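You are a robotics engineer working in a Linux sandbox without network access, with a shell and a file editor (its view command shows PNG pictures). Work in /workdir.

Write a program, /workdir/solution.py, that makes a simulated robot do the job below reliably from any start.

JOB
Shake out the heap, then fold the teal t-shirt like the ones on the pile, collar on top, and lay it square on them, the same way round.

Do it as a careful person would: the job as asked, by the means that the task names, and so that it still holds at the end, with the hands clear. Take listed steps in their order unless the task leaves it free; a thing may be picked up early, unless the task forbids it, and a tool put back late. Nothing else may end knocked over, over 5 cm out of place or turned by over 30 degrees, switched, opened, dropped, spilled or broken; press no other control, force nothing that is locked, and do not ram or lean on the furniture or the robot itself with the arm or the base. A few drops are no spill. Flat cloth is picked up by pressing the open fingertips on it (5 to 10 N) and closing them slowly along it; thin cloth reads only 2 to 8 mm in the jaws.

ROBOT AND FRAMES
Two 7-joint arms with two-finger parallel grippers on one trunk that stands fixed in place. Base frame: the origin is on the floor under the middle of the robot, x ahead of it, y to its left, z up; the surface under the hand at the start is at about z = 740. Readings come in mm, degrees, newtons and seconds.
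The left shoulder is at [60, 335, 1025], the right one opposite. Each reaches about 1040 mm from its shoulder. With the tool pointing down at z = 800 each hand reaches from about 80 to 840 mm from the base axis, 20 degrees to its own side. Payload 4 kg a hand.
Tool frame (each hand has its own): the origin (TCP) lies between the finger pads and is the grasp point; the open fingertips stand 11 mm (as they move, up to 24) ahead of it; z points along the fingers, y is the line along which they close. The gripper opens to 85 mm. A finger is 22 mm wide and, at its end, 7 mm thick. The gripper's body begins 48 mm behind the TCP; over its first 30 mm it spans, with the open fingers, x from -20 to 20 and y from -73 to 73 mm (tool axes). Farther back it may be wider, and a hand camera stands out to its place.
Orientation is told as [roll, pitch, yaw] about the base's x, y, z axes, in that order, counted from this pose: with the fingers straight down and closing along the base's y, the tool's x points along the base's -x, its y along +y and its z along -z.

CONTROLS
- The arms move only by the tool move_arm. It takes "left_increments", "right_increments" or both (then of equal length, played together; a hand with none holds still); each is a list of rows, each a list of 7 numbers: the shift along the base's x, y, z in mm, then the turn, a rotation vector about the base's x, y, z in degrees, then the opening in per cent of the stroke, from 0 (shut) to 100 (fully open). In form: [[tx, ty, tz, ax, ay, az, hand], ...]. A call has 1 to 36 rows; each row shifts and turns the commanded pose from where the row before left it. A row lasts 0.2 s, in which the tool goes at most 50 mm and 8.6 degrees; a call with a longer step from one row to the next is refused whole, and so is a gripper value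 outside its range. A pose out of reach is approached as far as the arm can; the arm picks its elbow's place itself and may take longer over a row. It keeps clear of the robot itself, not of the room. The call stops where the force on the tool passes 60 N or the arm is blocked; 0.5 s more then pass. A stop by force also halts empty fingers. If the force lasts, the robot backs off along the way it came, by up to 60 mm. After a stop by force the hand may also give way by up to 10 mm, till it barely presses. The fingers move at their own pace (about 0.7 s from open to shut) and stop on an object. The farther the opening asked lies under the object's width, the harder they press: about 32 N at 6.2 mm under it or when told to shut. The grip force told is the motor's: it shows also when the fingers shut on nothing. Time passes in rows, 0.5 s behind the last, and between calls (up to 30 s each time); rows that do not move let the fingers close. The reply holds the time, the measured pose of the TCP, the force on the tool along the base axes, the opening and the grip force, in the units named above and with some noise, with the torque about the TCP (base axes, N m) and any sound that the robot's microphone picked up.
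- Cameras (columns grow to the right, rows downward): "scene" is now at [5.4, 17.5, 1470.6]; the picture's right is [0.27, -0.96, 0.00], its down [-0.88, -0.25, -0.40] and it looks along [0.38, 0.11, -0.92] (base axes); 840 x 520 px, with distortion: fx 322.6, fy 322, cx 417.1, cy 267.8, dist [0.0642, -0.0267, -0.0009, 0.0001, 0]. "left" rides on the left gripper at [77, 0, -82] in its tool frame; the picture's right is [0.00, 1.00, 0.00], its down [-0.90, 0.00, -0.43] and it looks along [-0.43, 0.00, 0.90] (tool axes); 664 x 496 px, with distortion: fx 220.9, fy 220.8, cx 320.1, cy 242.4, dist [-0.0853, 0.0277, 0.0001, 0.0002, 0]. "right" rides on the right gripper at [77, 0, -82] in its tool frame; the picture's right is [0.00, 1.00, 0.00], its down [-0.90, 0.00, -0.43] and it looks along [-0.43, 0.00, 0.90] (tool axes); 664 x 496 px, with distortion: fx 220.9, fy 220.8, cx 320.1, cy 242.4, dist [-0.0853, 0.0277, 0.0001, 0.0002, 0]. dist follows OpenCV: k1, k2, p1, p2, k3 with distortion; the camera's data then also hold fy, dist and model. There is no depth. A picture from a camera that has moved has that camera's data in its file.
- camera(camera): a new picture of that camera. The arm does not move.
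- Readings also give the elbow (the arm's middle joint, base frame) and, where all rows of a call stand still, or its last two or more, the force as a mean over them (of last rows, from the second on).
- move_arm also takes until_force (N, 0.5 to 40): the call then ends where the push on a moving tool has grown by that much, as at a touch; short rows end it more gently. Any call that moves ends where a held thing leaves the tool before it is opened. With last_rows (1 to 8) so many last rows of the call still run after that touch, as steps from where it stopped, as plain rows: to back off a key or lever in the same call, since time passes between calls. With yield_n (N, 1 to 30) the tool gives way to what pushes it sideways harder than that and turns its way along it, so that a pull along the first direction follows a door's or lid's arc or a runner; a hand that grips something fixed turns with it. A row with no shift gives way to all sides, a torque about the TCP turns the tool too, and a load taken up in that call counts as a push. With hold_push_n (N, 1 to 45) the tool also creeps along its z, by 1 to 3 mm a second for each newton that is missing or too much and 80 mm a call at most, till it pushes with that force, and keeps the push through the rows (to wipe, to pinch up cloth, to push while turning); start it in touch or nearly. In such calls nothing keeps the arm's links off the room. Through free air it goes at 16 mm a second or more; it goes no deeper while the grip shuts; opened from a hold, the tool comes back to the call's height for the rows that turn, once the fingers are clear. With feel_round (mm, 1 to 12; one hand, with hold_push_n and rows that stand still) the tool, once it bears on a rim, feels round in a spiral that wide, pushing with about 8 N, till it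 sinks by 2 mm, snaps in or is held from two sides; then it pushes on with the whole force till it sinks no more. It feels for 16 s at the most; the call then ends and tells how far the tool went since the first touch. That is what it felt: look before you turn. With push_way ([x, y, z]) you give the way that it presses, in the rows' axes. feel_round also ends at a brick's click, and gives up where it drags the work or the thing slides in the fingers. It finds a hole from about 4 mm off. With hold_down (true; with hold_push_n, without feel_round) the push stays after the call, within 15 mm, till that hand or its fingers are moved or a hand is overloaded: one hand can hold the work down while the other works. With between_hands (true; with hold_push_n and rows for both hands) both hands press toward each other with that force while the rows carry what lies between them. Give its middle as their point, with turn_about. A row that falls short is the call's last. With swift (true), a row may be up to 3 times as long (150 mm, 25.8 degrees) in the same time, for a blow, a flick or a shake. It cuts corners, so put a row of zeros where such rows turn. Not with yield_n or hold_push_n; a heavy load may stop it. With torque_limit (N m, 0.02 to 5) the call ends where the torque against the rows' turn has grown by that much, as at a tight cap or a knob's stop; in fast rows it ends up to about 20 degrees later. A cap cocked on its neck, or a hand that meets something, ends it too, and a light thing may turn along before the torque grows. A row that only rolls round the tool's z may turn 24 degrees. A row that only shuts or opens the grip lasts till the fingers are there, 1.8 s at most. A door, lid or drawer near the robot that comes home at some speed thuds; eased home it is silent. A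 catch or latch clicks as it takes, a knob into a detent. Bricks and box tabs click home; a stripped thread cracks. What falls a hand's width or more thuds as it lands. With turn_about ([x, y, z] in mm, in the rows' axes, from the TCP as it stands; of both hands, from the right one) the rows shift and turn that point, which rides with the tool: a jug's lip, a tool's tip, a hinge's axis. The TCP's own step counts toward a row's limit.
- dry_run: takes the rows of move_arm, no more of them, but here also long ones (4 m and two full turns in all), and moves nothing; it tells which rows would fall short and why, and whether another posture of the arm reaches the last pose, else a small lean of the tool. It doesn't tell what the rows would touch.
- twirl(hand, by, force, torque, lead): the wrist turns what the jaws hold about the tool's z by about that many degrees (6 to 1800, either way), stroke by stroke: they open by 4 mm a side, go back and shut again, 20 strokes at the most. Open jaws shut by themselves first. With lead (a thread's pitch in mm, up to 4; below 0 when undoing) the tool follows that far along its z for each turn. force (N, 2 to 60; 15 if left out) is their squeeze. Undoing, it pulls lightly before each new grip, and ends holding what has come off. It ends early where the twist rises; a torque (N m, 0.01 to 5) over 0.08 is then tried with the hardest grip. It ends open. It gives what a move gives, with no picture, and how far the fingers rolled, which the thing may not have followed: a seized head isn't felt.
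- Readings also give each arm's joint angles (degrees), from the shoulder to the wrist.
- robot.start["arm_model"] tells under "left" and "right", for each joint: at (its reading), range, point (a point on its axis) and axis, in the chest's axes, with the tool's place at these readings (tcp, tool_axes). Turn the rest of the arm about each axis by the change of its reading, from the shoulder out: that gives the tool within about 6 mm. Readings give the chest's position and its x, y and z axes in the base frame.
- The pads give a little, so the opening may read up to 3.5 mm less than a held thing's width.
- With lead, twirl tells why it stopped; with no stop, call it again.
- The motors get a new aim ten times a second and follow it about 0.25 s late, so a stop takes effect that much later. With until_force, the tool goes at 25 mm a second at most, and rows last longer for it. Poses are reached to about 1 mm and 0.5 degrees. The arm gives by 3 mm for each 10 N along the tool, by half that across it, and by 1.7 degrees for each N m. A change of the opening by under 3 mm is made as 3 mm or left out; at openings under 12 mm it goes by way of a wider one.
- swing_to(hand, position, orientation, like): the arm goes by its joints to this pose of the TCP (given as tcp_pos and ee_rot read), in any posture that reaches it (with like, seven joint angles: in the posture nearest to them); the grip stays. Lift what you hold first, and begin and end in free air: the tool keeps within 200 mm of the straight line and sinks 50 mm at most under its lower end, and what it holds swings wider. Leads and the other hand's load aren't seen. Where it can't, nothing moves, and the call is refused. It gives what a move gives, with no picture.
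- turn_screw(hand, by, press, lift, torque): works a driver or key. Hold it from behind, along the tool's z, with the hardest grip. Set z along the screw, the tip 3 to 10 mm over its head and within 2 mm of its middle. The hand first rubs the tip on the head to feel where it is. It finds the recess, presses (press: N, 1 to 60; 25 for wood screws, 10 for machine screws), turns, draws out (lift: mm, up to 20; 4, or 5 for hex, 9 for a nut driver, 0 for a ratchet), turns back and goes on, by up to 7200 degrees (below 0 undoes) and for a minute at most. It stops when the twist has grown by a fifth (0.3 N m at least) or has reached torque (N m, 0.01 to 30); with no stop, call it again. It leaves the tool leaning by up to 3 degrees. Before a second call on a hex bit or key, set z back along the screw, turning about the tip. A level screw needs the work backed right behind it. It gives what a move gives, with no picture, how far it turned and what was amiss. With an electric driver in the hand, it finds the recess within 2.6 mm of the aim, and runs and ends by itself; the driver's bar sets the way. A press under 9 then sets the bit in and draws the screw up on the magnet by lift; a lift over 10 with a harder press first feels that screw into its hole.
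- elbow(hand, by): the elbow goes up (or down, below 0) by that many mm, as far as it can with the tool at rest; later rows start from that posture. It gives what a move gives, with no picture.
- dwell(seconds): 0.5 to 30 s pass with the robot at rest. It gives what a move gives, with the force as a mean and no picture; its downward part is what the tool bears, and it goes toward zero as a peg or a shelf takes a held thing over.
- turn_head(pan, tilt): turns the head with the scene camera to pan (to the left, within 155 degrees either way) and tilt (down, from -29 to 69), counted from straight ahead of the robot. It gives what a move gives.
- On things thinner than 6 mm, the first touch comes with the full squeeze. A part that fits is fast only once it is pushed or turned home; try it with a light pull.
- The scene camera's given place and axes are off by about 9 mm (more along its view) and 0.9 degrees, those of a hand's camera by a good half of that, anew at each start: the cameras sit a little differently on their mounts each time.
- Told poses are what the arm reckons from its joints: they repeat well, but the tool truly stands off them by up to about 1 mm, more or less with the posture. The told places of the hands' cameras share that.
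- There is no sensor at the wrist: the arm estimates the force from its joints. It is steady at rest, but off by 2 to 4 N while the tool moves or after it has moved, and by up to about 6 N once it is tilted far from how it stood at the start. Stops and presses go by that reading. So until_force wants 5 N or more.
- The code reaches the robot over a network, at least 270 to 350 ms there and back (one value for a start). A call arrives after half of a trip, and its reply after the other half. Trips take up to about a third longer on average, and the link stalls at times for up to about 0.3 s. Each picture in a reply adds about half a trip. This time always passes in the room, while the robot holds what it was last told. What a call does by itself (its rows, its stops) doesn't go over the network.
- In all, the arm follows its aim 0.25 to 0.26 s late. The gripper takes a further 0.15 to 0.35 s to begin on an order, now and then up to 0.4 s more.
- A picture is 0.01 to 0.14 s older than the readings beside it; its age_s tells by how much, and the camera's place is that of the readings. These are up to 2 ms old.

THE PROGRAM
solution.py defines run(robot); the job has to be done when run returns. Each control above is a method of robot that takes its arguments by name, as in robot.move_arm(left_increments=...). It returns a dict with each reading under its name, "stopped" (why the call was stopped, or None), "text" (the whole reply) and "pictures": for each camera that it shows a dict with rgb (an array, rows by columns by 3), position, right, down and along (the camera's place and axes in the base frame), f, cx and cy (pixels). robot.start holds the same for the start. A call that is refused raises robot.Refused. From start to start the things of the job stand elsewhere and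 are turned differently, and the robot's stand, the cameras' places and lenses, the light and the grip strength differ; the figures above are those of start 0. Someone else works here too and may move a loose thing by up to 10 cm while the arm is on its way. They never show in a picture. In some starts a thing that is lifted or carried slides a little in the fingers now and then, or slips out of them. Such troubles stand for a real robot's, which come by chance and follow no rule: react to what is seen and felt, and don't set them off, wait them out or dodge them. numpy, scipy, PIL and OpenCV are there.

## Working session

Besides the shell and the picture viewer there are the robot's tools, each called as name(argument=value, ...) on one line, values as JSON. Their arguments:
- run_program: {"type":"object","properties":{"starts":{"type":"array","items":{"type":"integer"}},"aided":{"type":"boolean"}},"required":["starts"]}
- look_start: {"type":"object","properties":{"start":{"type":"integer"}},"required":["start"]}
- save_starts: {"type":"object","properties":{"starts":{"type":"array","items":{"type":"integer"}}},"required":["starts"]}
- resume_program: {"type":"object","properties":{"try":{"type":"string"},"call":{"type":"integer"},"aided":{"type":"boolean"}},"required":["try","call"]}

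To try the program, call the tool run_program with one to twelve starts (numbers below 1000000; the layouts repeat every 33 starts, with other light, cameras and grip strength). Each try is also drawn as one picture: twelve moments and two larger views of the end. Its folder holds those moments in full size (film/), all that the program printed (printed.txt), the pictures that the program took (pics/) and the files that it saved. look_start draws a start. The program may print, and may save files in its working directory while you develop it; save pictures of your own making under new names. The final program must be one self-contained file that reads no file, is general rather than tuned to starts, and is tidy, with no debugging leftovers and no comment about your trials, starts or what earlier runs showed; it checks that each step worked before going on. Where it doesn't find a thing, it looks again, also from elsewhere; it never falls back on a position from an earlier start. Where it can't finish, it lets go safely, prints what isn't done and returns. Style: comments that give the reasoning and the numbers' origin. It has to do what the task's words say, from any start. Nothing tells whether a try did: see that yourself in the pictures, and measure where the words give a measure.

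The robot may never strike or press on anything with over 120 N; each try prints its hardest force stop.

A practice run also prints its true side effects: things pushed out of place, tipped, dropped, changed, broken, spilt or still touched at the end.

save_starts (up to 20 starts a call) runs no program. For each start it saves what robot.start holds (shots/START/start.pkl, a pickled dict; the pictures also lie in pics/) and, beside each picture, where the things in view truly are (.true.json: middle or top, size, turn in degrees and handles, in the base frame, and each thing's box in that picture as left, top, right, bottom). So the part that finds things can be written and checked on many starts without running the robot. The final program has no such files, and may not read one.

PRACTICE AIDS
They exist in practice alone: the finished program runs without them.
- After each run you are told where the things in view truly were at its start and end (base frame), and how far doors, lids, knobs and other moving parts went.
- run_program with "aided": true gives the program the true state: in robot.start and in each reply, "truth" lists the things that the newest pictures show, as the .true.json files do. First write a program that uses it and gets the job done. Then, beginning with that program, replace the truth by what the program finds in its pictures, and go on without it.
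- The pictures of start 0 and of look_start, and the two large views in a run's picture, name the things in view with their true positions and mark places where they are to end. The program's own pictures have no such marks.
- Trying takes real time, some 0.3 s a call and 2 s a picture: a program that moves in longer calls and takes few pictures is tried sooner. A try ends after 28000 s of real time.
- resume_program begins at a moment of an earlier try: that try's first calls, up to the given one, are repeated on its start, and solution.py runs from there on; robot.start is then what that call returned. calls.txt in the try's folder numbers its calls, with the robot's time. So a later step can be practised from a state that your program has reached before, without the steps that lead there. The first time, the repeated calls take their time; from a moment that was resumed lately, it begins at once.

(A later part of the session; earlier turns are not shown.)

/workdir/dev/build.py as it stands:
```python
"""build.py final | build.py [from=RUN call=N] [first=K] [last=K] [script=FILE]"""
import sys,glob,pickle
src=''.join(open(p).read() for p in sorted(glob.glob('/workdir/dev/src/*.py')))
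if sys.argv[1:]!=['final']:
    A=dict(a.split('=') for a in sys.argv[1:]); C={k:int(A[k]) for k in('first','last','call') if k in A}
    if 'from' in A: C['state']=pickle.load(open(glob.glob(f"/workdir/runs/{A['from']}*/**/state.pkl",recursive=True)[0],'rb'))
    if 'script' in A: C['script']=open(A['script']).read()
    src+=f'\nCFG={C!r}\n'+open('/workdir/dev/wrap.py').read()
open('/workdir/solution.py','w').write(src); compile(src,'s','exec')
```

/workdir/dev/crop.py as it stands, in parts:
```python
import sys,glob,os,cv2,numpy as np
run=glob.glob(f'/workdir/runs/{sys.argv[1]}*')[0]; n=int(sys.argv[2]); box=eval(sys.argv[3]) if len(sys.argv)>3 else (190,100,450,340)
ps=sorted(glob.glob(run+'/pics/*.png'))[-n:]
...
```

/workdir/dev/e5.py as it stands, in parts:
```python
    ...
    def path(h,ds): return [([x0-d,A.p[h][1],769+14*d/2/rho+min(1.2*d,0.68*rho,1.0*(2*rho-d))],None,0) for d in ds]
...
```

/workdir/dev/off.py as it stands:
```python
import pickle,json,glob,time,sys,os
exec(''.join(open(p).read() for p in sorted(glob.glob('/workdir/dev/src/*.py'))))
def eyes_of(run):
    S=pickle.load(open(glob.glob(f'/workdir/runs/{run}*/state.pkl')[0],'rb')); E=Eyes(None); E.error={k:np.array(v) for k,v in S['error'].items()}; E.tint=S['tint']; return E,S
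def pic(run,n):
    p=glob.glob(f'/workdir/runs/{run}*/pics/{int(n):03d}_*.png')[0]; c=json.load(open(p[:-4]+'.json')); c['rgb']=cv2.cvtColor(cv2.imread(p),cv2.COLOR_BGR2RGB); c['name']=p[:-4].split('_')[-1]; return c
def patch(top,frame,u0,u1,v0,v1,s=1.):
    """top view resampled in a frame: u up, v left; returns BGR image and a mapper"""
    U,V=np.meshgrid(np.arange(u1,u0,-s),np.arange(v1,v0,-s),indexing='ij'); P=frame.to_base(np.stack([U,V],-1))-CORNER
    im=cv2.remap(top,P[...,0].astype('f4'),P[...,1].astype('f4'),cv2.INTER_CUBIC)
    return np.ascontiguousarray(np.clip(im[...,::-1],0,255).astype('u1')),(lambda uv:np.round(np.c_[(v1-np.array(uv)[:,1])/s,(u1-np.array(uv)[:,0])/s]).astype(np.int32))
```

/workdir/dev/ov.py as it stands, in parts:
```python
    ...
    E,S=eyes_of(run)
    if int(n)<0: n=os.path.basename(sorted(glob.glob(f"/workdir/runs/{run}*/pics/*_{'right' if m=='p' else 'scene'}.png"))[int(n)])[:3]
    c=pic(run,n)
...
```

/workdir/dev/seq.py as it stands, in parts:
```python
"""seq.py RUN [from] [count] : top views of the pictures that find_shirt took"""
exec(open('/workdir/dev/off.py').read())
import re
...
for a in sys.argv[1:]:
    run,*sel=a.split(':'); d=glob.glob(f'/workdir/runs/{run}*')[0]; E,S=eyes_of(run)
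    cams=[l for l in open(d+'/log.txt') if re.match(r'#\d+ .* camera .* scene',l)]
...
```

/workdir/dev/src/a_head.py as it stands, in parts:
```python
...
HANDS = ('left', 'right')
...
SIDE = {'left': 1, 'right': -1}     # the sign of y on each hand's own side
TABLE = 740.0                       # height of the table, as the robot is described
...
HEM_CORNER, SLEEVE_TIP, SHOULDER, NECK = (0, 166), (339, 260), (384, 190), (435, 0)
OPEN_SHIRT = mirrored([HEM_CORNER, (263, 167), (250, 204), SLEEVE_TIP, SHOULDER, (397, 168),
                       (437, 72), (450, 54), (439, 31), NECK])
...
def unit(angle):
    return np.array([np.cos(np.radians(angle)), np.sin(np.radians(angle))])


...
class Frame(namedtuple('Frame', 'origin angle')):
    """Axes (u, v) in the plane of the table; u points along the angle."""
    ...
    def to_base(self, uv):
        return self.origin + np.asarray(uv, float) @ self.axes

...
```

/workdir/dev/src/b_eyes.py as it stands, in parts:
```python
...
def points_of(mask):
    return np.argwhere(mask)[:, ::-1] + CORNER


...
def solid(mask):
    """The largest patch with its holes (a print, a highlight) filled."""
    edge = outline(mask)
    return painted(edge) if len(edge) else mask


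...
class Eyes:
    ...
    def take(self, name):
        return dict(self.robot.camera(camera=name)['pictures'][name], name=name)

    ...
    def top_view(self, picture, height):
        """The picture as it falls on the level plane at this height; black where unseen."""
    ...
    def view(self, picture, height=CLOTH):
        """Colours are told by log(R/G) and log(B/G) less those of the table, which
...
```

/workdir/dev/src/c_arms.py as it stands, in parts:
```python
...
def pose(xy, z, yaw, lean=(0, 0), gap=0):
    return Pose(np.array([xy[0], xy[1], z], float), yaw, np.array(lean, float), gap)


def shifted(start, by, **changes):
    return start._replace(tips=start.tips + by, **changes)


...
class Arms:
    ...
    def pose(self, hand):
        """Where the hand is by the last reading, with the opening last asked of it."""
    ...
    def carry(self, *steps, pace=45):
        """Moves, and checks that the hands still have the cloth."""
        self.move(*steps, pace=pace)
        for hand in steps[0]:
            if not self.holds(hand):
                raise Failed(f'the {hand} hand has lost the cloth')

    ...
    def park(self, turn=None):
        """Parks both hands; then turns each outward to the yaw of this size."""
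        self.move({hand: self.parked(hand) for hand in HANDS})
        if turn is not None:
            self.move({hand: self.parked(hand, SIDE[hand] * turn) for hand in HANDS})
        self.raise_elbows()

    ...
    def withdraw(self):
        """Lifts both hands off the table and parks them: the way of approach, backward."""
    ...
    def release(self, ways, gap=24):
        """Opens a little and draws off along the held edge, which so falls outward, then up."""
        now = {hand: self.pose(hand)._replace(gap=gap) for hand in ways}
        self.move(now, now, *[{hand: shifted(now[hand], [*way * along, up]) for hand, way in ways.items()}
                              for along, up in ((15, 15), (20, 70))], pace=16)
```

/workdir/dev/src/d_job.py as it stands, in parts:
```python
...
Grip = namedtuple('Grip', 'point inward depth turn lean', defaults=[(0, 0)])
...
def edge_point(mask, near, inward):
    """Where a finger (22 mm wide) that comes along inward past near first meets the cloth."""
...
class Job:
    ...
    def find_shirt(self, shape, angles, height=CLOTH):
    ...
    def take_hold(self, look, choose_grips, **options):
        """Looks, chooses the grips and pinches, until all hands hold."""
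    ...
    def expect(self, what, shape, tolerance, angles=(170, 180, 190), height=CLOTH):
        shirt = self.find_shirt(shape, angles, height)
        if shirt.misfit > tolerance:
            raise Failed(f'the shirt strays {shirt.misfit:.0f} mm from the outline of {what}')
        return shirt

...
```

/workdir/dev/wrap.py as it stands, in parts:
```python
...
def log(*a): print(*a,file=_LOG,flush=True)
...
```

View /workdir/dev/s.jpg

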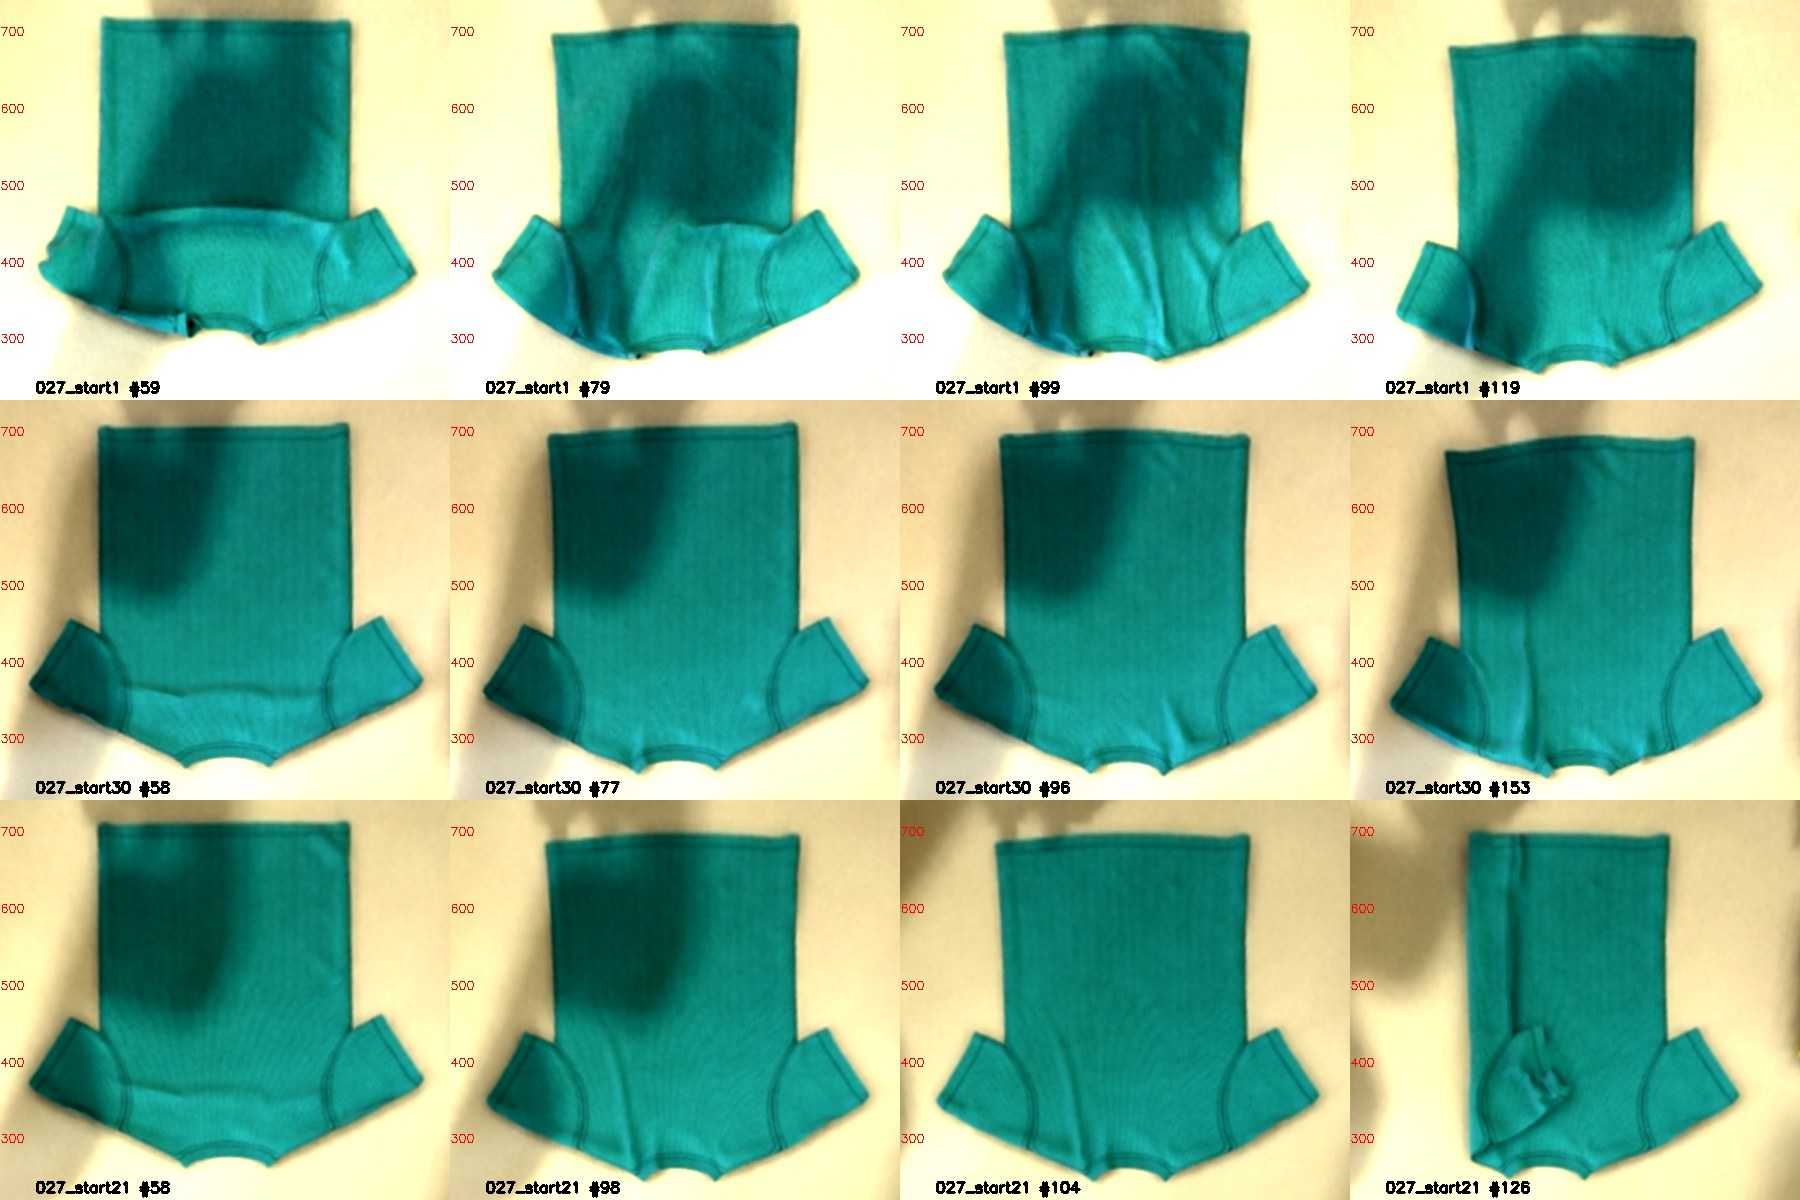

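```bash
cd /workdir/runs; for r in 027_start1 027_start30 027_start21 027_start25 021_start30 021_start1; do echo $r; grep -A2 'sweep_shut<pinch\|carry<shake_out' $r/log.txt | head -24 | grep '^    [lr]' | awk '{printf "%s %s %s | ", $1, $11, $12} END {print ""}'; done; grep -A2 'press<set_down\|sweep_shut<pinch\|carry<shake_out' 027_start1/log.txt | head -16 | cut -c1-110;  grep -A2 'press<set_down\|sweep_shut<pinch\|carry<shake_out' 027_start30/log.txt | head -16 | cut -c1-110
```

```text
027_start1
l gap2.5 gf31 | r gap2.0 gf32 | l gap2.5 gf31 | r gap2.0 gf32 | l gap2.0 gf31 | r gap2.0 gf32 | l gap2.0 gf32 | r gap2.0 gf32 | l gap2.0 gf32 | r gap2.0 gf32 | 
027_start30
l gap3.1 gf29 | r gap3.1 gf28 | l gap3.1 gf29 | r gap3.1 gf29 | l gap3.1 gf29 | r gap3.1 gf29 | l gap2.7 gf29 | r gap2.7 gf29 | l gap2.7 gf29 | r gap2.7 gf29 | 
027_start21
l gap3.5 gf28 | r gap4.5 gf5 | l gap3.2 gf29 | r gap4.5 gf5 | l gap3.2 gf29 | r gap4.0 gf5 | l gap2.8 gf29 | r gap4.0 gf4 | l gap2.8 gf29 | r gap4.0 gf4 | l gap2.0 gf29 | r gap2.0 gf29 | l gap2.5 gf29 | r gap2.8 gf4 | 
027_start25
l gap4.3 gf3 | r gap4.3 gf6 | l gap3.2 gf27 | r gap4.1 gf5 | l gap2.9 gf28 | r gap4.1 gf4 | l gap2.9 gf28 | r gap3.5 gf3 | l gap2.9 gf28 | r gap3.5 gf4 | 
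021_start30
l gap4.3 gf3 | r gap2.3 gf29 | l gap4.3 gf3 | r gap2.3 gf29 | l gap4.3 gf3 | r gap2.0 gf29 | l gap3.1 gf29 | r gap2.0 gf29 | l gap3.1 gf28 | r gap2.0 gf29 | l gap2.3 gf29 | r gap2.3 gf29 | l gap2.7 gf29 | r gap2.7 gf29 | 
021_start1
l gap4.0 gf10 | r gap4.5 gf4 | l gap4.0 gf9 | r gap4.5 gf4 | l gap3.5 gf8 | r gap4.0 gf4 | l gap3.2 gf8 | r gap2.8 gf32 | l gap3.2 gf8 | r gap2.8 gf32 | l gap2.8 gf6 | r gap3.2 gf3 | l gap2.5 gf32 | r gap3.2 gf4 | 
#41 77s 50r move_arm press<set_down<pinch   
    l p[616, 241, 765] r[0, 0, 116] f[-1, -3, 4] gap36.8 gf0 j[4, 52, -8, 80, 8, 48, 49] el[391, 309, 1283] 
    r p[601, -135, 765] r[0, 0, -120] f[-1, 0, 6] gap36.0 gf0 j[14, 54, -10, 77, 10, 50, 33] el[389, -251, 127
#42 78s 55r move_arm press<set_down<pinch   
    l p[616, 241, 765] r[0, 0, 116] f[-1, -2, 8] gap36.8 gf1 j[4, 52, -8, 80, 8, 48, 49] el[392, 310, 1283] 
    r p[601, -135, 765] r[0, 0, -120] f[-1, 0, 7] gap36.0 gf1 j[14, 54, -10, 77, 10, 50, 33] el[390, -252, 127
--
#44 82s 68r move_arm sweep_shut<pinch<take_hold   
    l p[602, 234, 766] r[0, 0, 116] f[-1, -2, 8] gap2.5 gf31 j[6, 51, -8, 83, 8, 46, 48] el[385, 304, 1291] 
    r p[588, -127, 766] r[0, 0, -121] f[2, 1, 8] gap2.0 gf32 j[16, 52, -10, 80, 10, 48, 31] el[382, -246, 1282
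#45 83s 73r move_arm move<carry<shake_out   
    l p[601, 235, 803] r[0, 0, 116] f[-1, -2, 1] gap2.5 gf31 j[5, 48, -8, 82, 8, 51, 48] el[369, 308, 1310] 
    r p[586, -127, 802] r[0, 0, -120] f[1, -1, 0] gap2.0 gf32 j[15, 49, -10, 79, 9, 53, 32] el[368, -251, 1301
#46 88s 89r move_arm move<carry<shake_out   
    l p[563, 250, 1197] r[-27, -13, 65] f[1, -3, 0] gap2.0 gf31 j[-7, 7, -23, 80, 11, 65, 101] el[107, 342, 14
    r p[563, -119, 1198] r[27, -14, -65] f[2, 0, 1] gap2.0 gf32 j[14, 14, -23, 71, 24, 72, 79] el[161, -310, 1
#41 79s 54r move_arm press<set_down<pinch   
    l p[660, 219, 765] r[0, 0, 111] f[-1, 0, 6] gap37.1 gf1 j[7, 58, -8, 68, 8, 56, 53] el[413, 295, 1252] 
    r p[616, -155, 765] r[0, 0, -124] f[0, 0, 8] gap36.3 gf2 j[19, 54, 4, 75, -4, 51, 41] el[383, -224, 1273]
--
#43 82s 67r move_arm sweep_shut<pinch<take_hold   
    l p[646, 213, 766] r[0, 0, 111] f[4, 0, 6] gap3.1 gf29 j[7, 56, -8, 71, 8, 53, 52] el[406, 292, 1262] 
    r p[604, -146, 766] r[0, 1, -124] f[2, -2, 7] gap3.1 gf28 j[20, 52, 4, 78, -4, 49, 40] el[375, -218, 1281]
#44 84s 82r move_arm move<carry<shake_out   
    l p[644, 213, 800] r[0, 0, 111] f[0, -2, -1] gap3.1 gf29 j[7, 53, -9, 70, 8, 58, 52] el[394, 295, 1278] 
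    r p[602, -146, 799] r[0, 0, -124] f[1, -2, -1] gap3.1 gf29 j[21, 50, 4, 77, -4, 53, 40] el[362, -222, 1297
#45 88s 122r move_arm move<carry<shake_out   
    l p[561, 238, 1198] r[-27, -13, 65] f[1, -3, -1] gap3.1 gf29 j[-4, 7, -22, 79, 12, 66, 98] el[109, 340, 14
    r p[561, -131, 1198] r[27, -14, -65] f[3, 1, -2] gap3.1 gf29 j[23, 12, -9, 72, 18, 70, 84] el[144, -300, 1
#46 93s 160r move_arm move<carry<shake_out   
    l p[548, 238, 1003] r[-13, -7, 63] f[1, -1, 0] gap2.7 gf29 j[-4, 20, -23, 95, 14, 54, 94] el[198, 346, 142
    r p[547, -132, 1003] r[14, -7, -63] f[2, 0, -2] gap2.7 gf29 j[19, 22, -10, 89, 13, 55, 85] el[212, -283, 1
```

```bash
cd /workdir/dev; cat > x2.py <<'E'
A=j.arms; slope=28; G=(384,190); W=13
def shoulders(shirt):
    grips={}
    for hand in HANDS:
        side=SIDE[hand]*np.sign(unit(shirt.frame.angle)[0]); inward=-unit(shirt.frame.angle+side*slope)
        grips[hand]=Grip(edge_point(shirt.mask,shirt.frame.to_base(np.multiply(G,[1,side])),inward),inward,22,90)
    return grips
A.park(90)
j.take_hold(lambda:j.expect('an open shirt',OPEN_SHIRT,40,range(0,360,20)),shoulders)
held={h:A.pose(h) for h in HANDS}; half=np.linalg.norm(held['left'].tips-held['right'].tips)/2
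out=(held['left'].tips-held['right'].tips)/2/half
span=SLEEVE_TIP[1]; middle=min(max(0,points_of(j.pile.mask)[:,1].max()+span+40),j.table.left-span-80)
def at(x,h,lean=0,w=W): return {k:pose((j.table.back-x,middle+SIDE[k]*(half+w)),TABLE+h,SIDE[k]*(90-slope),(lean,0)) for k in HANDS}
A.carry({h:shifted(n,[0,0,40]+out*SIDE[h]*6) for h,n in held.items()},pace=21); j.eyes.take('left'); j.eyes.take('right')
A.carry(at(255,440,30)); j.eyes.take('scene')
A.carry(*[at(225,410,30),at(255,440,30)]*2); j.eyes.take('scene')
A.carry(at(62,395,42),at(62,372,42),at(112,340,36),at(175,300,28),at(274,240,15),pace=30); j.eyes.take('scene')
A.carry(at(337,180,8),at(404,110),at(455,40,0,W-4),at(477,10,0,3),pace=28)
A.release({k:np.array([-0.3,0]) for k in HANDS}); A.withdraw(); j.find_shirt(OPEN_SHIRT,[180])
E
python3 build.py script=x2.py
```

```text
(no output)
```

run_program(starts=[30,1,25,4], aided=true)

```text
start 30: the program ran to its end; ended at 110 s after 60 calls; force stops 0; side effects: none; picture: runs/028_start30/film.png
truly, at the start (base frame, mm): teal t-shirt middle [491.0, 48.0, 742.0], its own corners (two of the hem, then the upper outer ends) [[281.0, 241.0, 742.0], [242.0, -90.0, 742.0], [575.0, -216.0, 743.0], [634.0, 285.0, 743.0]], the middle of its top edge [693.0, 24.0, 742.0], 100% lying open; folded pink t-shirt middle [377.0, -336.0, 771.0], turned -93.0 degrees; folded yellow t-shirt middle [375.0, -348.0, 750.0], turned -96.0 degrees
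truly, at the end (base frame, mm): teal t-shirt middle [475.0, 52.0, 743.0], its own corners (two of the hem, then the upper outer ends) [[703.0, 218.0, 742.0], [702.0, -110.0, 745.0], [367.0, -196.0, 750.0], [364.0, 299.0, 750.0]], the middle of its top edge [284.0, 51.0, 742.0], 100% lying open; folded pink t-shirt middle [377.0, -336.0, 771.0], turned -93.0 degrees; folded yellow t-shirt middle [375.0, -348.0, 750.0], turned -96.0 degrees
pile [377, -338] a-2.1 top774 w181 table [201, 827, 458, -590] true [377, -336, 771] -3.0
right elbow min y -336.0

start 1: the program ran to its end; ended at 110 s after 61 calls; force stops 0; side effects: none; picture: runs/028_start1/film.png
truly, at the start (base frame, mm): teal t-shirt middle [460.0, 59.0, 742.0], its own corners (two of the hem, then the upper outer ends) [[235.0, 234.0, 742.0], [223.0, -99.0, 742.0], [566.0, -198.0, 743.0], [584.0, 307.0, 743.0]], the middle of its top edge [663.0, 51.0, 742.0], 100% lying open; folded pink t-shirt middle [477.0, -346.0, 771.0], turned -111.0 degrees; folded yellow t-shirt middle [472.0, -350.0, 750.0], turned -113.0 degrees
truly, at the end (base frame, mm): teal t-shirt middle [483.0, 62.0, 743.0], its own corners (two of the hem, then the upper outer ends) [[715.0, 220.0, 742.0], [704.0, -105.0, 742.0], [367.0, -181.0, 748.0], [387.0, 307.0, 753.0]], the middle of its top edge [297.0, 67.0, 742.0], 100% lying open; folded pink t-shirt middle [477.0, -346.0, 771.0], turned -111.0 degrees; folded yellow t-shirt middle [472.0, -350.0, 750.0], turned -113.0 degrees
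pile [477, -347] a-20.0 top775 w179 table [202, 829, 507, -539] true [477, -346, 771] -21.0
right elbow min y -337.1

start 25: the program ran to its end; ended at 111 s after 61 calls; force stops 0; side effects: none; picture: runs/028_start25/film.png
truly, at the start (base frame, mm): teal t-shirt middle [527.0, -58.0, 742.0], its own corners (two of the hem, then the upper outer ends) [[360.0, 173.0, 742.0], [255.0, -143.0, 742.0], [555.0, -333.0, 742.0], [715.0, 145.0, 743.0]], the middle of its top edge [719.0, -122.0, 742.0], 100% lying open; folded pink t-shirt middle [504.0, -513.0, 771.0], turned -80.0 degrees; folded yellow t-shirt middle [507.0, -515.0, 750.0], turned -82.0 degrees
truly, at the end (base frame, mm): teal t-shirt middle [472.0, 0.0, 743.0], its own corners (two of the hem, then the upper outer ends) [[698.0, 166.0, 742.0], [701.0, -161.0, 742.0], [362.0, -248.0, 750.0], [360.0, 246.0, 751.0]], the middle of its top edge [280.0, -1.0, 742.0], 100% lying open; folded pink t-shirt middle [504.0, -513.0, 771.0], turned -80.0 degrees; potato middle [400.0, 620.0, 1076.0], turned 8.0 degrees
pile [507, -513] a11.3 top779 w177 table [205, 823, 353, -686] true [504, -513, 771] 10.0
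right elbow min y -373.9

start 4: the program ran to its end; ended at 110 s after 60 calls; force stops 0; side effects: none; picture: runs/028_start4/film.png
truly, at the start (base frame, mm): teal t-shirt middle [450.0, -67.0, 742.0], its own corners (two of the hem, then the upper outer ends) [[214.0, 93.0, 742.0], [224.0, -240.0, 742.0], [572.0, -316.0, 743.0], [557.0, 189.0, 743.0]], the middle of its top edge [653.0, -61.0, 742.0], 100% lying open; folded pink t-shirt middle [474.0, -519.0, 771.0], turned -82.0 degrees; folded yellow t-shirt middle [476.0, -522.0, 750.0], turned -85.0 degrees
truly, at the end (base frame, mm): teal t-shirt middle [480.0, -4.0, 743.0], its own corners (two of the hem, then the upper outer ends) [[709.0, 159.0, 742.0], [704.0, -168.0, 742.0], [365.0, -250.0, 749.0], [383.0, 239.0, 753.0]], the middle of its top edge [292.0, -2.0, 742.0], 99% lying open; folded pink t-shirt middle [474.0, -519.0, 771.0], turned -82.0 degrees
pile [474, -520] a8.5 top778 w179 table [201, 826, 355, -689] true [474, -519, 771] 8.0
right elbow min y -369.0
```

```bash
cd /workdir/dev; cat > hang.py <<'E'
exec(open('/workdir/dev/off.py').read())
rows=[]
for d in sorted(glob.glob(f'/workdir/runs/{sys.argv[1]}*')):
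    run=os.path.basename(d); E,S=eyes_of(run+'/'); g=lambda n,k:sorted(glob.glob(f'{d}/pics/*_{n}.png'))[k]
    r=[cv2.resize(cv2.imread(g(h,-1))[130:400,170:470],(300,270)) for h in HANDS]
    r+=[cv2.resize(cv2.imread(g('scene',k))[40:300,240:560],(332,270)) for k in(-3,-2)]
    c=pic(run+'/',os.path.basename(g('scene',-1))[:3]); k=solid(E.view(c).teal); y=points_of(k)[:,1].mean(); s=1.5
    im,mp=patch(E.top_view(c,744),Frame(np.array([440,round(y)]),0),-135*s,135*s,-190*s,190*s,s); r.append(cv2.resize(im,(380,270)))
    im=np.hstack(r); cv2.putText(im,run,(5,20),0,.6,(0,0,255),2); rows.append((255*(im/255.)**.8).astype('u1'))
cv2.imwrite('/workdir/dev/s.jpg',np.vstack(rows),[1,88])
E
python3 hang.py 028; cd ../runs; for r in 028*; do echo $r; grep -A2 'sweep_shut<pinch\|carry<' $r/log.txt | grep '^    [lr]' | awk '{printf "%s %s %s | ", $1, $11, $12} END {print ""}'; done
```

```text
028_start1
l gap2.5 gf31 | r gap4.5 gf4 | l gap2.0 gf32 | r gap4.5 gf3 | l gap2.0 gf32 | r gap4.5 gf4 | l gap2.0 gf31 | r gap2.8 gf31 | l gap2.0 gf32 | r gap2.8 gf32 | l gap2.0 gf32 | r gap2.8 gf32 | 
028_start25
l gap4.9 gf3 | r gap4.3 gf4 | l gap4.3 gf2 | r gap4.3 gf4 | l gap3.2 gf28 | r gap4.1 gf3 | l gap3.2 gf27 | r gap4.1 gf3 | l gap2.9 gf27 | r gap4.1 gf3 | l gap2.9 gf28 | r gap2.9 gf28 | 
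028_start30
l gap3.1 gf29 | r gap3.1 gf29 | l gap3.1 gf29 | r gap3.1 gf29 | l gap3.1 gf29 | r gap3.1 gf29 | l gap3.1 gf28 | r gap3.1 gf29 | l gap2.7 gf29 | r gap2.7 gf29 | l gap2.7 gf28 | r gap2.7 gf29 | 
028_start4
l gap2.0 gf42 | r gap4.0 gf12 | l gap2.0 gf43 | r gap4.0 gf11 | l gap2.0 gf43 | r gap3.5 gf10 | l gap2.0 gf43 | r gap3.5 gf10 | l gap2.0 gf43 | r gap3.5 gf9 | l gap2.0 gf43 | r gap3.2 gf9 | Traceback (most recent call last):
  File "/workdir/dev/hang.py", line 4, in <module>
    run=os.path.basename(d); E,S=eyes_of(run+'/'); g=lambda n,k:sorted(glob.glob(f'{d}/pics/*_{n}.png'))[k]
                                 ~~~~~~~^^^^^^^^^
  File "<string>", line 4, in eyes_of
IndexError: list index out of range
```

View /workdir/dev/s.jpg

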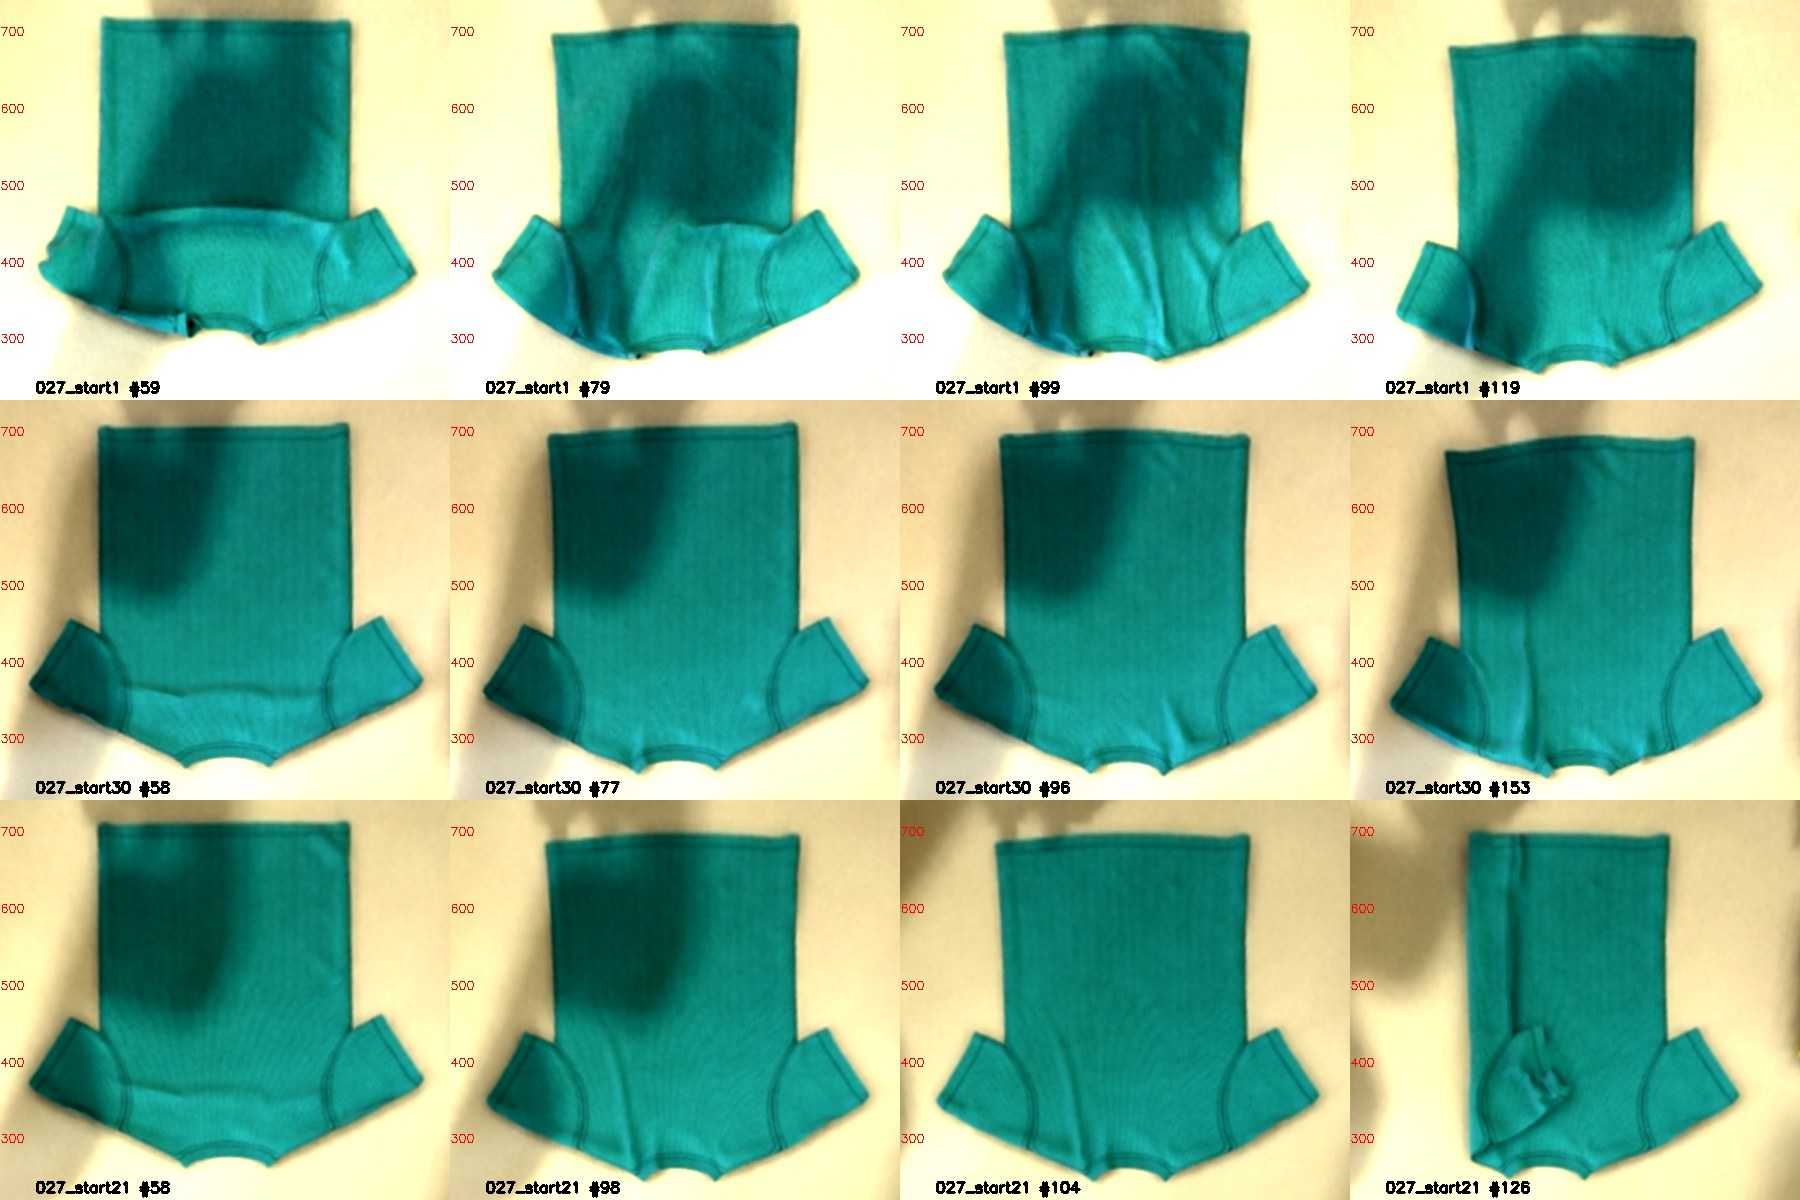

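```bash
cd /workdir/dev; python3 - <<'E'
s=open('off.py').read()
s=s.replace("def eyes_of(run):","if os.path.exists('/workdir/dev/s.jpg'): os.remove('/workdir/dev/s.jpg')\ndef rdir(run): return f'/workdir/runs/{run}' if os.path.isdir(f'/workdir/runs/{run}') else sorted(glob.glob(f'/workdir/runs/{run}*'))[0]\ndef eyes_of(run):")
s=s.replace("glob.glob(f'/workdir/runs/{run}*/state.pkl')[0]","rdir(run)+'/state.pkl'").replace("f'/workdir/runs/{run}*/pics/","f'{rdir(run)}/pics/")
open('off.py','w').write(s)
s=open('ov.py').read().replace('f"/workdir/runs/{run}*/pics/','f"{rdir(run)}/pics/'); open('ov.py','w').write(s)
s=open('seq.py').read().replace("glob.glob(f'/workdir/runs/{run}*')[0]","rdir(run)"); open('seq.py','w').write(s)
s=open('hang.py').read().replace("run+'/'","run"); open('hang.py','w').write(s)
E
python3 hang.py 028
```

```text
(no output)
```

View /workdir/dev/s.jpg

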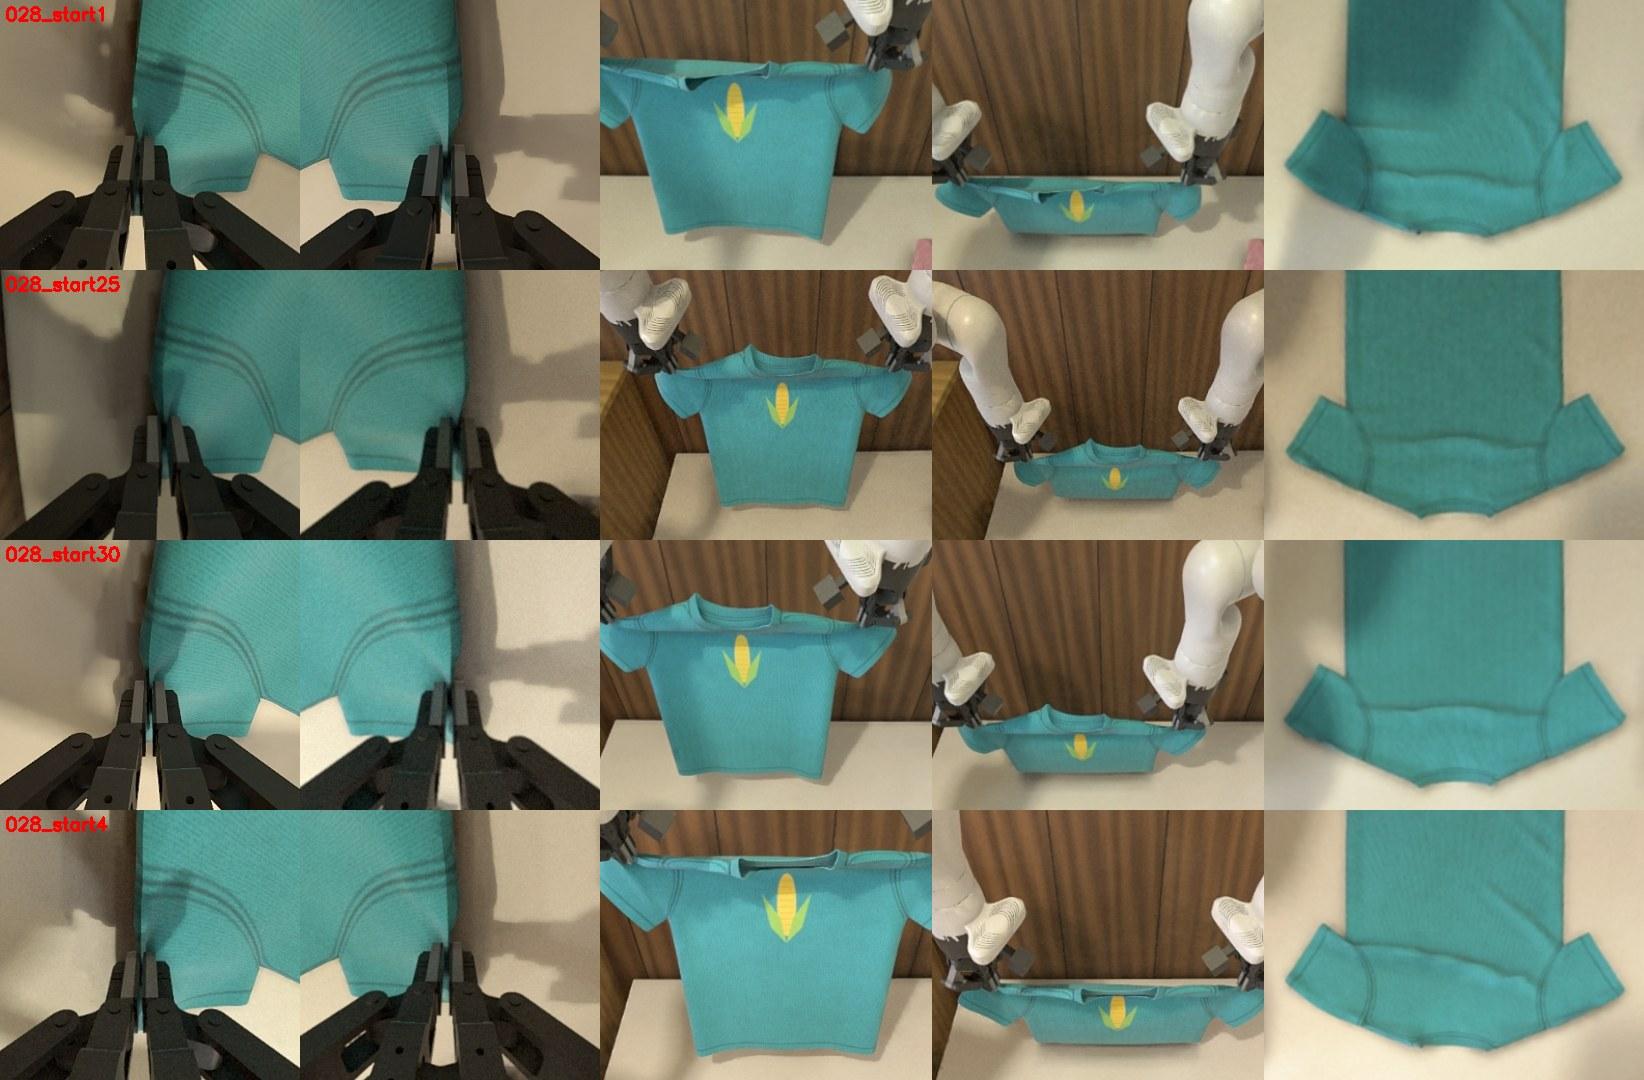

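```bash
cd /workdir/dev; python3 - <<'E'
s=open('x2.py').read()
s=s.replace("W=13","W=5").replace("inward,22,90)","inward,22,90,6*inward)").replace("out*SIDE[h]*6","out*SIDE[h]*2")
s=s.replace("A.carry(at(255,440,30)); j.eyes.take('scene')\nA.carry(*[","A.carry(at(255,440,30),*[")
s=s.replace("at(274,240,15),pace=30); j.eyes.take('scene')","at(274,240,15),pace=30)")
s=s.replace("A.carry(at(337,180,8),at(404,110),at(455,40,0,W-4),at(477,10,0,3),pace=28)","""A.carry(at(337,180,8),at(404,110),at(455,40),at(470,10),pace=28); j.eyes.take('scene')
A.carry(at(455,70,8),at(425,130,20),pace=28)
A.carry(at(460,70,8),at(485,25),at(487,10,0,3),pace=28)""")
open('x2.py','w').write(s)
E
python3 build.py script=x2.py
```

```text
(no output)
```

run_program(starts=[30,1,25,4], aided=true)

```text
start 30: the program ran to its end; ended at 112 s after 60 calls; force stops 0; side effects: none; picture: runs/029_start30/film.png
truly, at the start (base frame, mm): teal t-shirt middle [491.0, 48.0, 742.0], its own corners (two of the hem, then the upper outer ends) [[281.0, 241.0, 742.0], [242.0, -90.0, 742.0], [575.0, -216.0, 743.0], [634.0, 285.0, 743.0]], the middle of its top edge [693.0, 24.0, 742.0], 100% lying open; folded pink t-shirt middle [377.0, -336.0, 771.0], turned -93.0 degrees; folded yellow t-shirt middle [375.0, -348.0, 750.0], turned -96.0 degrees
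truly, at the end (base frame, mm): teal t-shirt middle [476.0, 53.0, 744.0], its own corners (two of the hem, then the upper outer ends) [[700.0, 218.0, 742.0], [703.0, -108.0, 742.0], [370.0, -180.0, 754.0], [370.0, 291.0, 757.0]], the middle of its top edge [302.0, 54.0, 742.0], 98% lying open; folded pink t-shirt middle [377.0, -336.0, 771.0], turned -93.0 degrees; folded yellow t-shirt middle [375.0, -348.0, 750.0], turned -96.0 degrees
pile [378, -338] a-2.1 top774 w181 table [201, 827, 458, -590] true [377, -336, 771] -3.0
right elbow min y -336.0

start 1: the program ran to its end; ended at 108 s after 60 calls; force stops 0; side effects: none; picture: runs/029_start1/film.png
truly, at the start (base frame, mm): teal t-shirt middle [460.0, 59.0, 742.0], its own corners (two of the hem, then the upper outer ends) [[235.0, 234.0, 742.0], [223.0, -99.0, 742.0], [566.0, -198.0, 743.0], [584.0, 307.0, 743.0]], the middle of its top edge [663.0, 51.0, 742.0], 100% lying open; folded pink t-shirt middle [477.0, -346.0, 771.0], turned -111.0 degrees; folded yellow t-shirt middle [472.0, -350.0, 750.0], turned -113.0 degrees
truly, at the end (base frame, mm): teal t-shirt middle [478.0, 67.0, 744.0], its own corners (two of the hem, then the upper outer ends) [[704.0, 229.0, 742.0], [703.0, -96.0, 742.0], [366.0, -168.0, 749.0], [374.0, 307.0, 754.0]], the middle of its top edge [303.0, 70.0, 742.0], 98% lying open; folded pink t-shirt middle [477.0, -346.0, 771.0], turned -111.0 degrees; folded yellow t-shirt middle [472.0, -350.0, 750.0], turned -113.0 degrees
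pile [477, -347] a-20.1 top776 w179 table [202, 828, 507, -539] true [477, -346, 771] -21.0
right elbow min y -331.9

start 25: the program ran to its end; ended at 114 s after 61 calls; force stops 0; side effects: none; picture: runs/029_start25/film.png
truly, at the start (base frame, mm): teal t-shirt middle [527.0, -58.0, 742.0], its own corners (two of the hem, then the upper outer ends) [[360.0, 173.0, 742.0], [255.0, -143.0, 742.0], [555.0, -333.0, 742.0], [715.0, 145.0, 743.0]], the middle of its top edge [719.0, -122.0, 742.0], 100% lying open; folded pink t-shirt middle [504.0, -513.0, 771.0], turned -80.0 degrees; folded yellow t-shirt middle [507.0, -515.0, 750.0], turned -82.0 degrees
truly, at the end (base frame, mm): teal t-shirt middle [467.0, 4.0, 744.0], its own corners (two of the hem, then the upper outer ends) [[691.0, 171.0, 742.0], [697.0, -155.0, 745.0], [364.0, -216.0, 741.0], [350.0, 248.0, 749.0]], the middle of its top edge [281.0, -2.0, 742.0], 98% lying open; folded pink t-shirt middle [504.0, -513.0, 771.0], turned -80.0 degrees; potato middle [400.0, 620.0, 1076.0], turned 8.0 degrees
pile [506, -513] a11.4 top780 w177 table [205, 823, 353, -686] true [504, -513, 771] 10.0
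right elbow min y -372.0

start 4: the program ran to its end; ended at 117 s after 60 calls; force stops 0; side effects: none; picture: runs/029_start4/film.png
truly, at the start (base frame, mm): teal t-shirt middle [450.0, -67.0, 742.0], its own corners (two of the hem, then the upper outer ends) [[214.0, 93.0, 742.0], [224.0, -240.0, 742.0], [572.0, -316.0, 743.0], [557.0, 189.0, 743.0]], the middle of its top edge [653.0, -61.0, 742.0], 100% lying open; folded pink t-shirt middle [474.0, -519.0, 771.0], turned -82.0 degrees; folded yellow t-shirt middle [476.0, -522.0, 750.0], turned -85.0 degrees
truly, at the end (base frame, mm): teal t-shirt middle [475.0, 1.0, 744.0], its own corners (two of the hem, then the upper outer ends) [[701.0, 165.0, 742.0], [701.0, -162.0, 743.0], [368.0, -230.0, 752.0], [368.0, 229.0, 748.0]], the middle of its top edge [296.0, 1.0, 742.0], 97% lying open; folded pink t-shirt middle [474.0, -519.0, 771.0], turned -82.0 degrees
pile [473, -520] a8.3 top778 w179 table [201, 826, 355, -689] true [474, -519, 771] 8.0
right elbow min y -369.0
```

```bash
cd /workdir/dev; cat > gaps.sh <<'E'
cd /workdir/runs; for r in $1*; do echo -n "$r "; grep -A2 'sweep_shut<pinch\|carry<' $r/log.txt | grep '^    [lr]\|sweep' | awk '/sweep/{printf "\n  ";next}{sub("gap","",$11); printf "%s%s ", $1, $11} END {print ""}'; grep 'misfit' $r/log.txt | awk '{printf "%s ", $6} END {print ""}'; done
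E
sed -i "s/\[40:300,240:560\],(332,270)) for k in(-3,-2)\]/[y0:y0+260,240:560],(332,270)) for k,y0 in((-3,40),(-2,200))]/" hang.py; python3 hang.py 029; sh gaps.sh 029
```

```text
029_start1 
  l2.0 r2.0 l2.0 r2.0 l2.0 r2.0 l2.0 r2.0 l2.0 r2.0 l2.0 r2.0 l2.0 r2.0 
2 23 
029_start25 
  l3.2 r2.0 l3.2 r2.0 l3.2 r2.0 l2.9 r2.0 l2.9 r2.0 l2.9 r2.0 l2.3 r2.0 
3 29 
029_start30 
  l2.0 r2.0 l2.0 r2.0 l2.0 r2.0 l2.0 r2.0 l2.0 r2.0 l2.0 r2.0 l2.0 r2.0 
2 22 
029_start4 
  l2.5 r2.0 l2.5 r2.0 l2.0 r2.0 l2.0 r2.0 l2.0 r2.0 l2.0 r2.0 l2.0 r2.0 
2 23 
```

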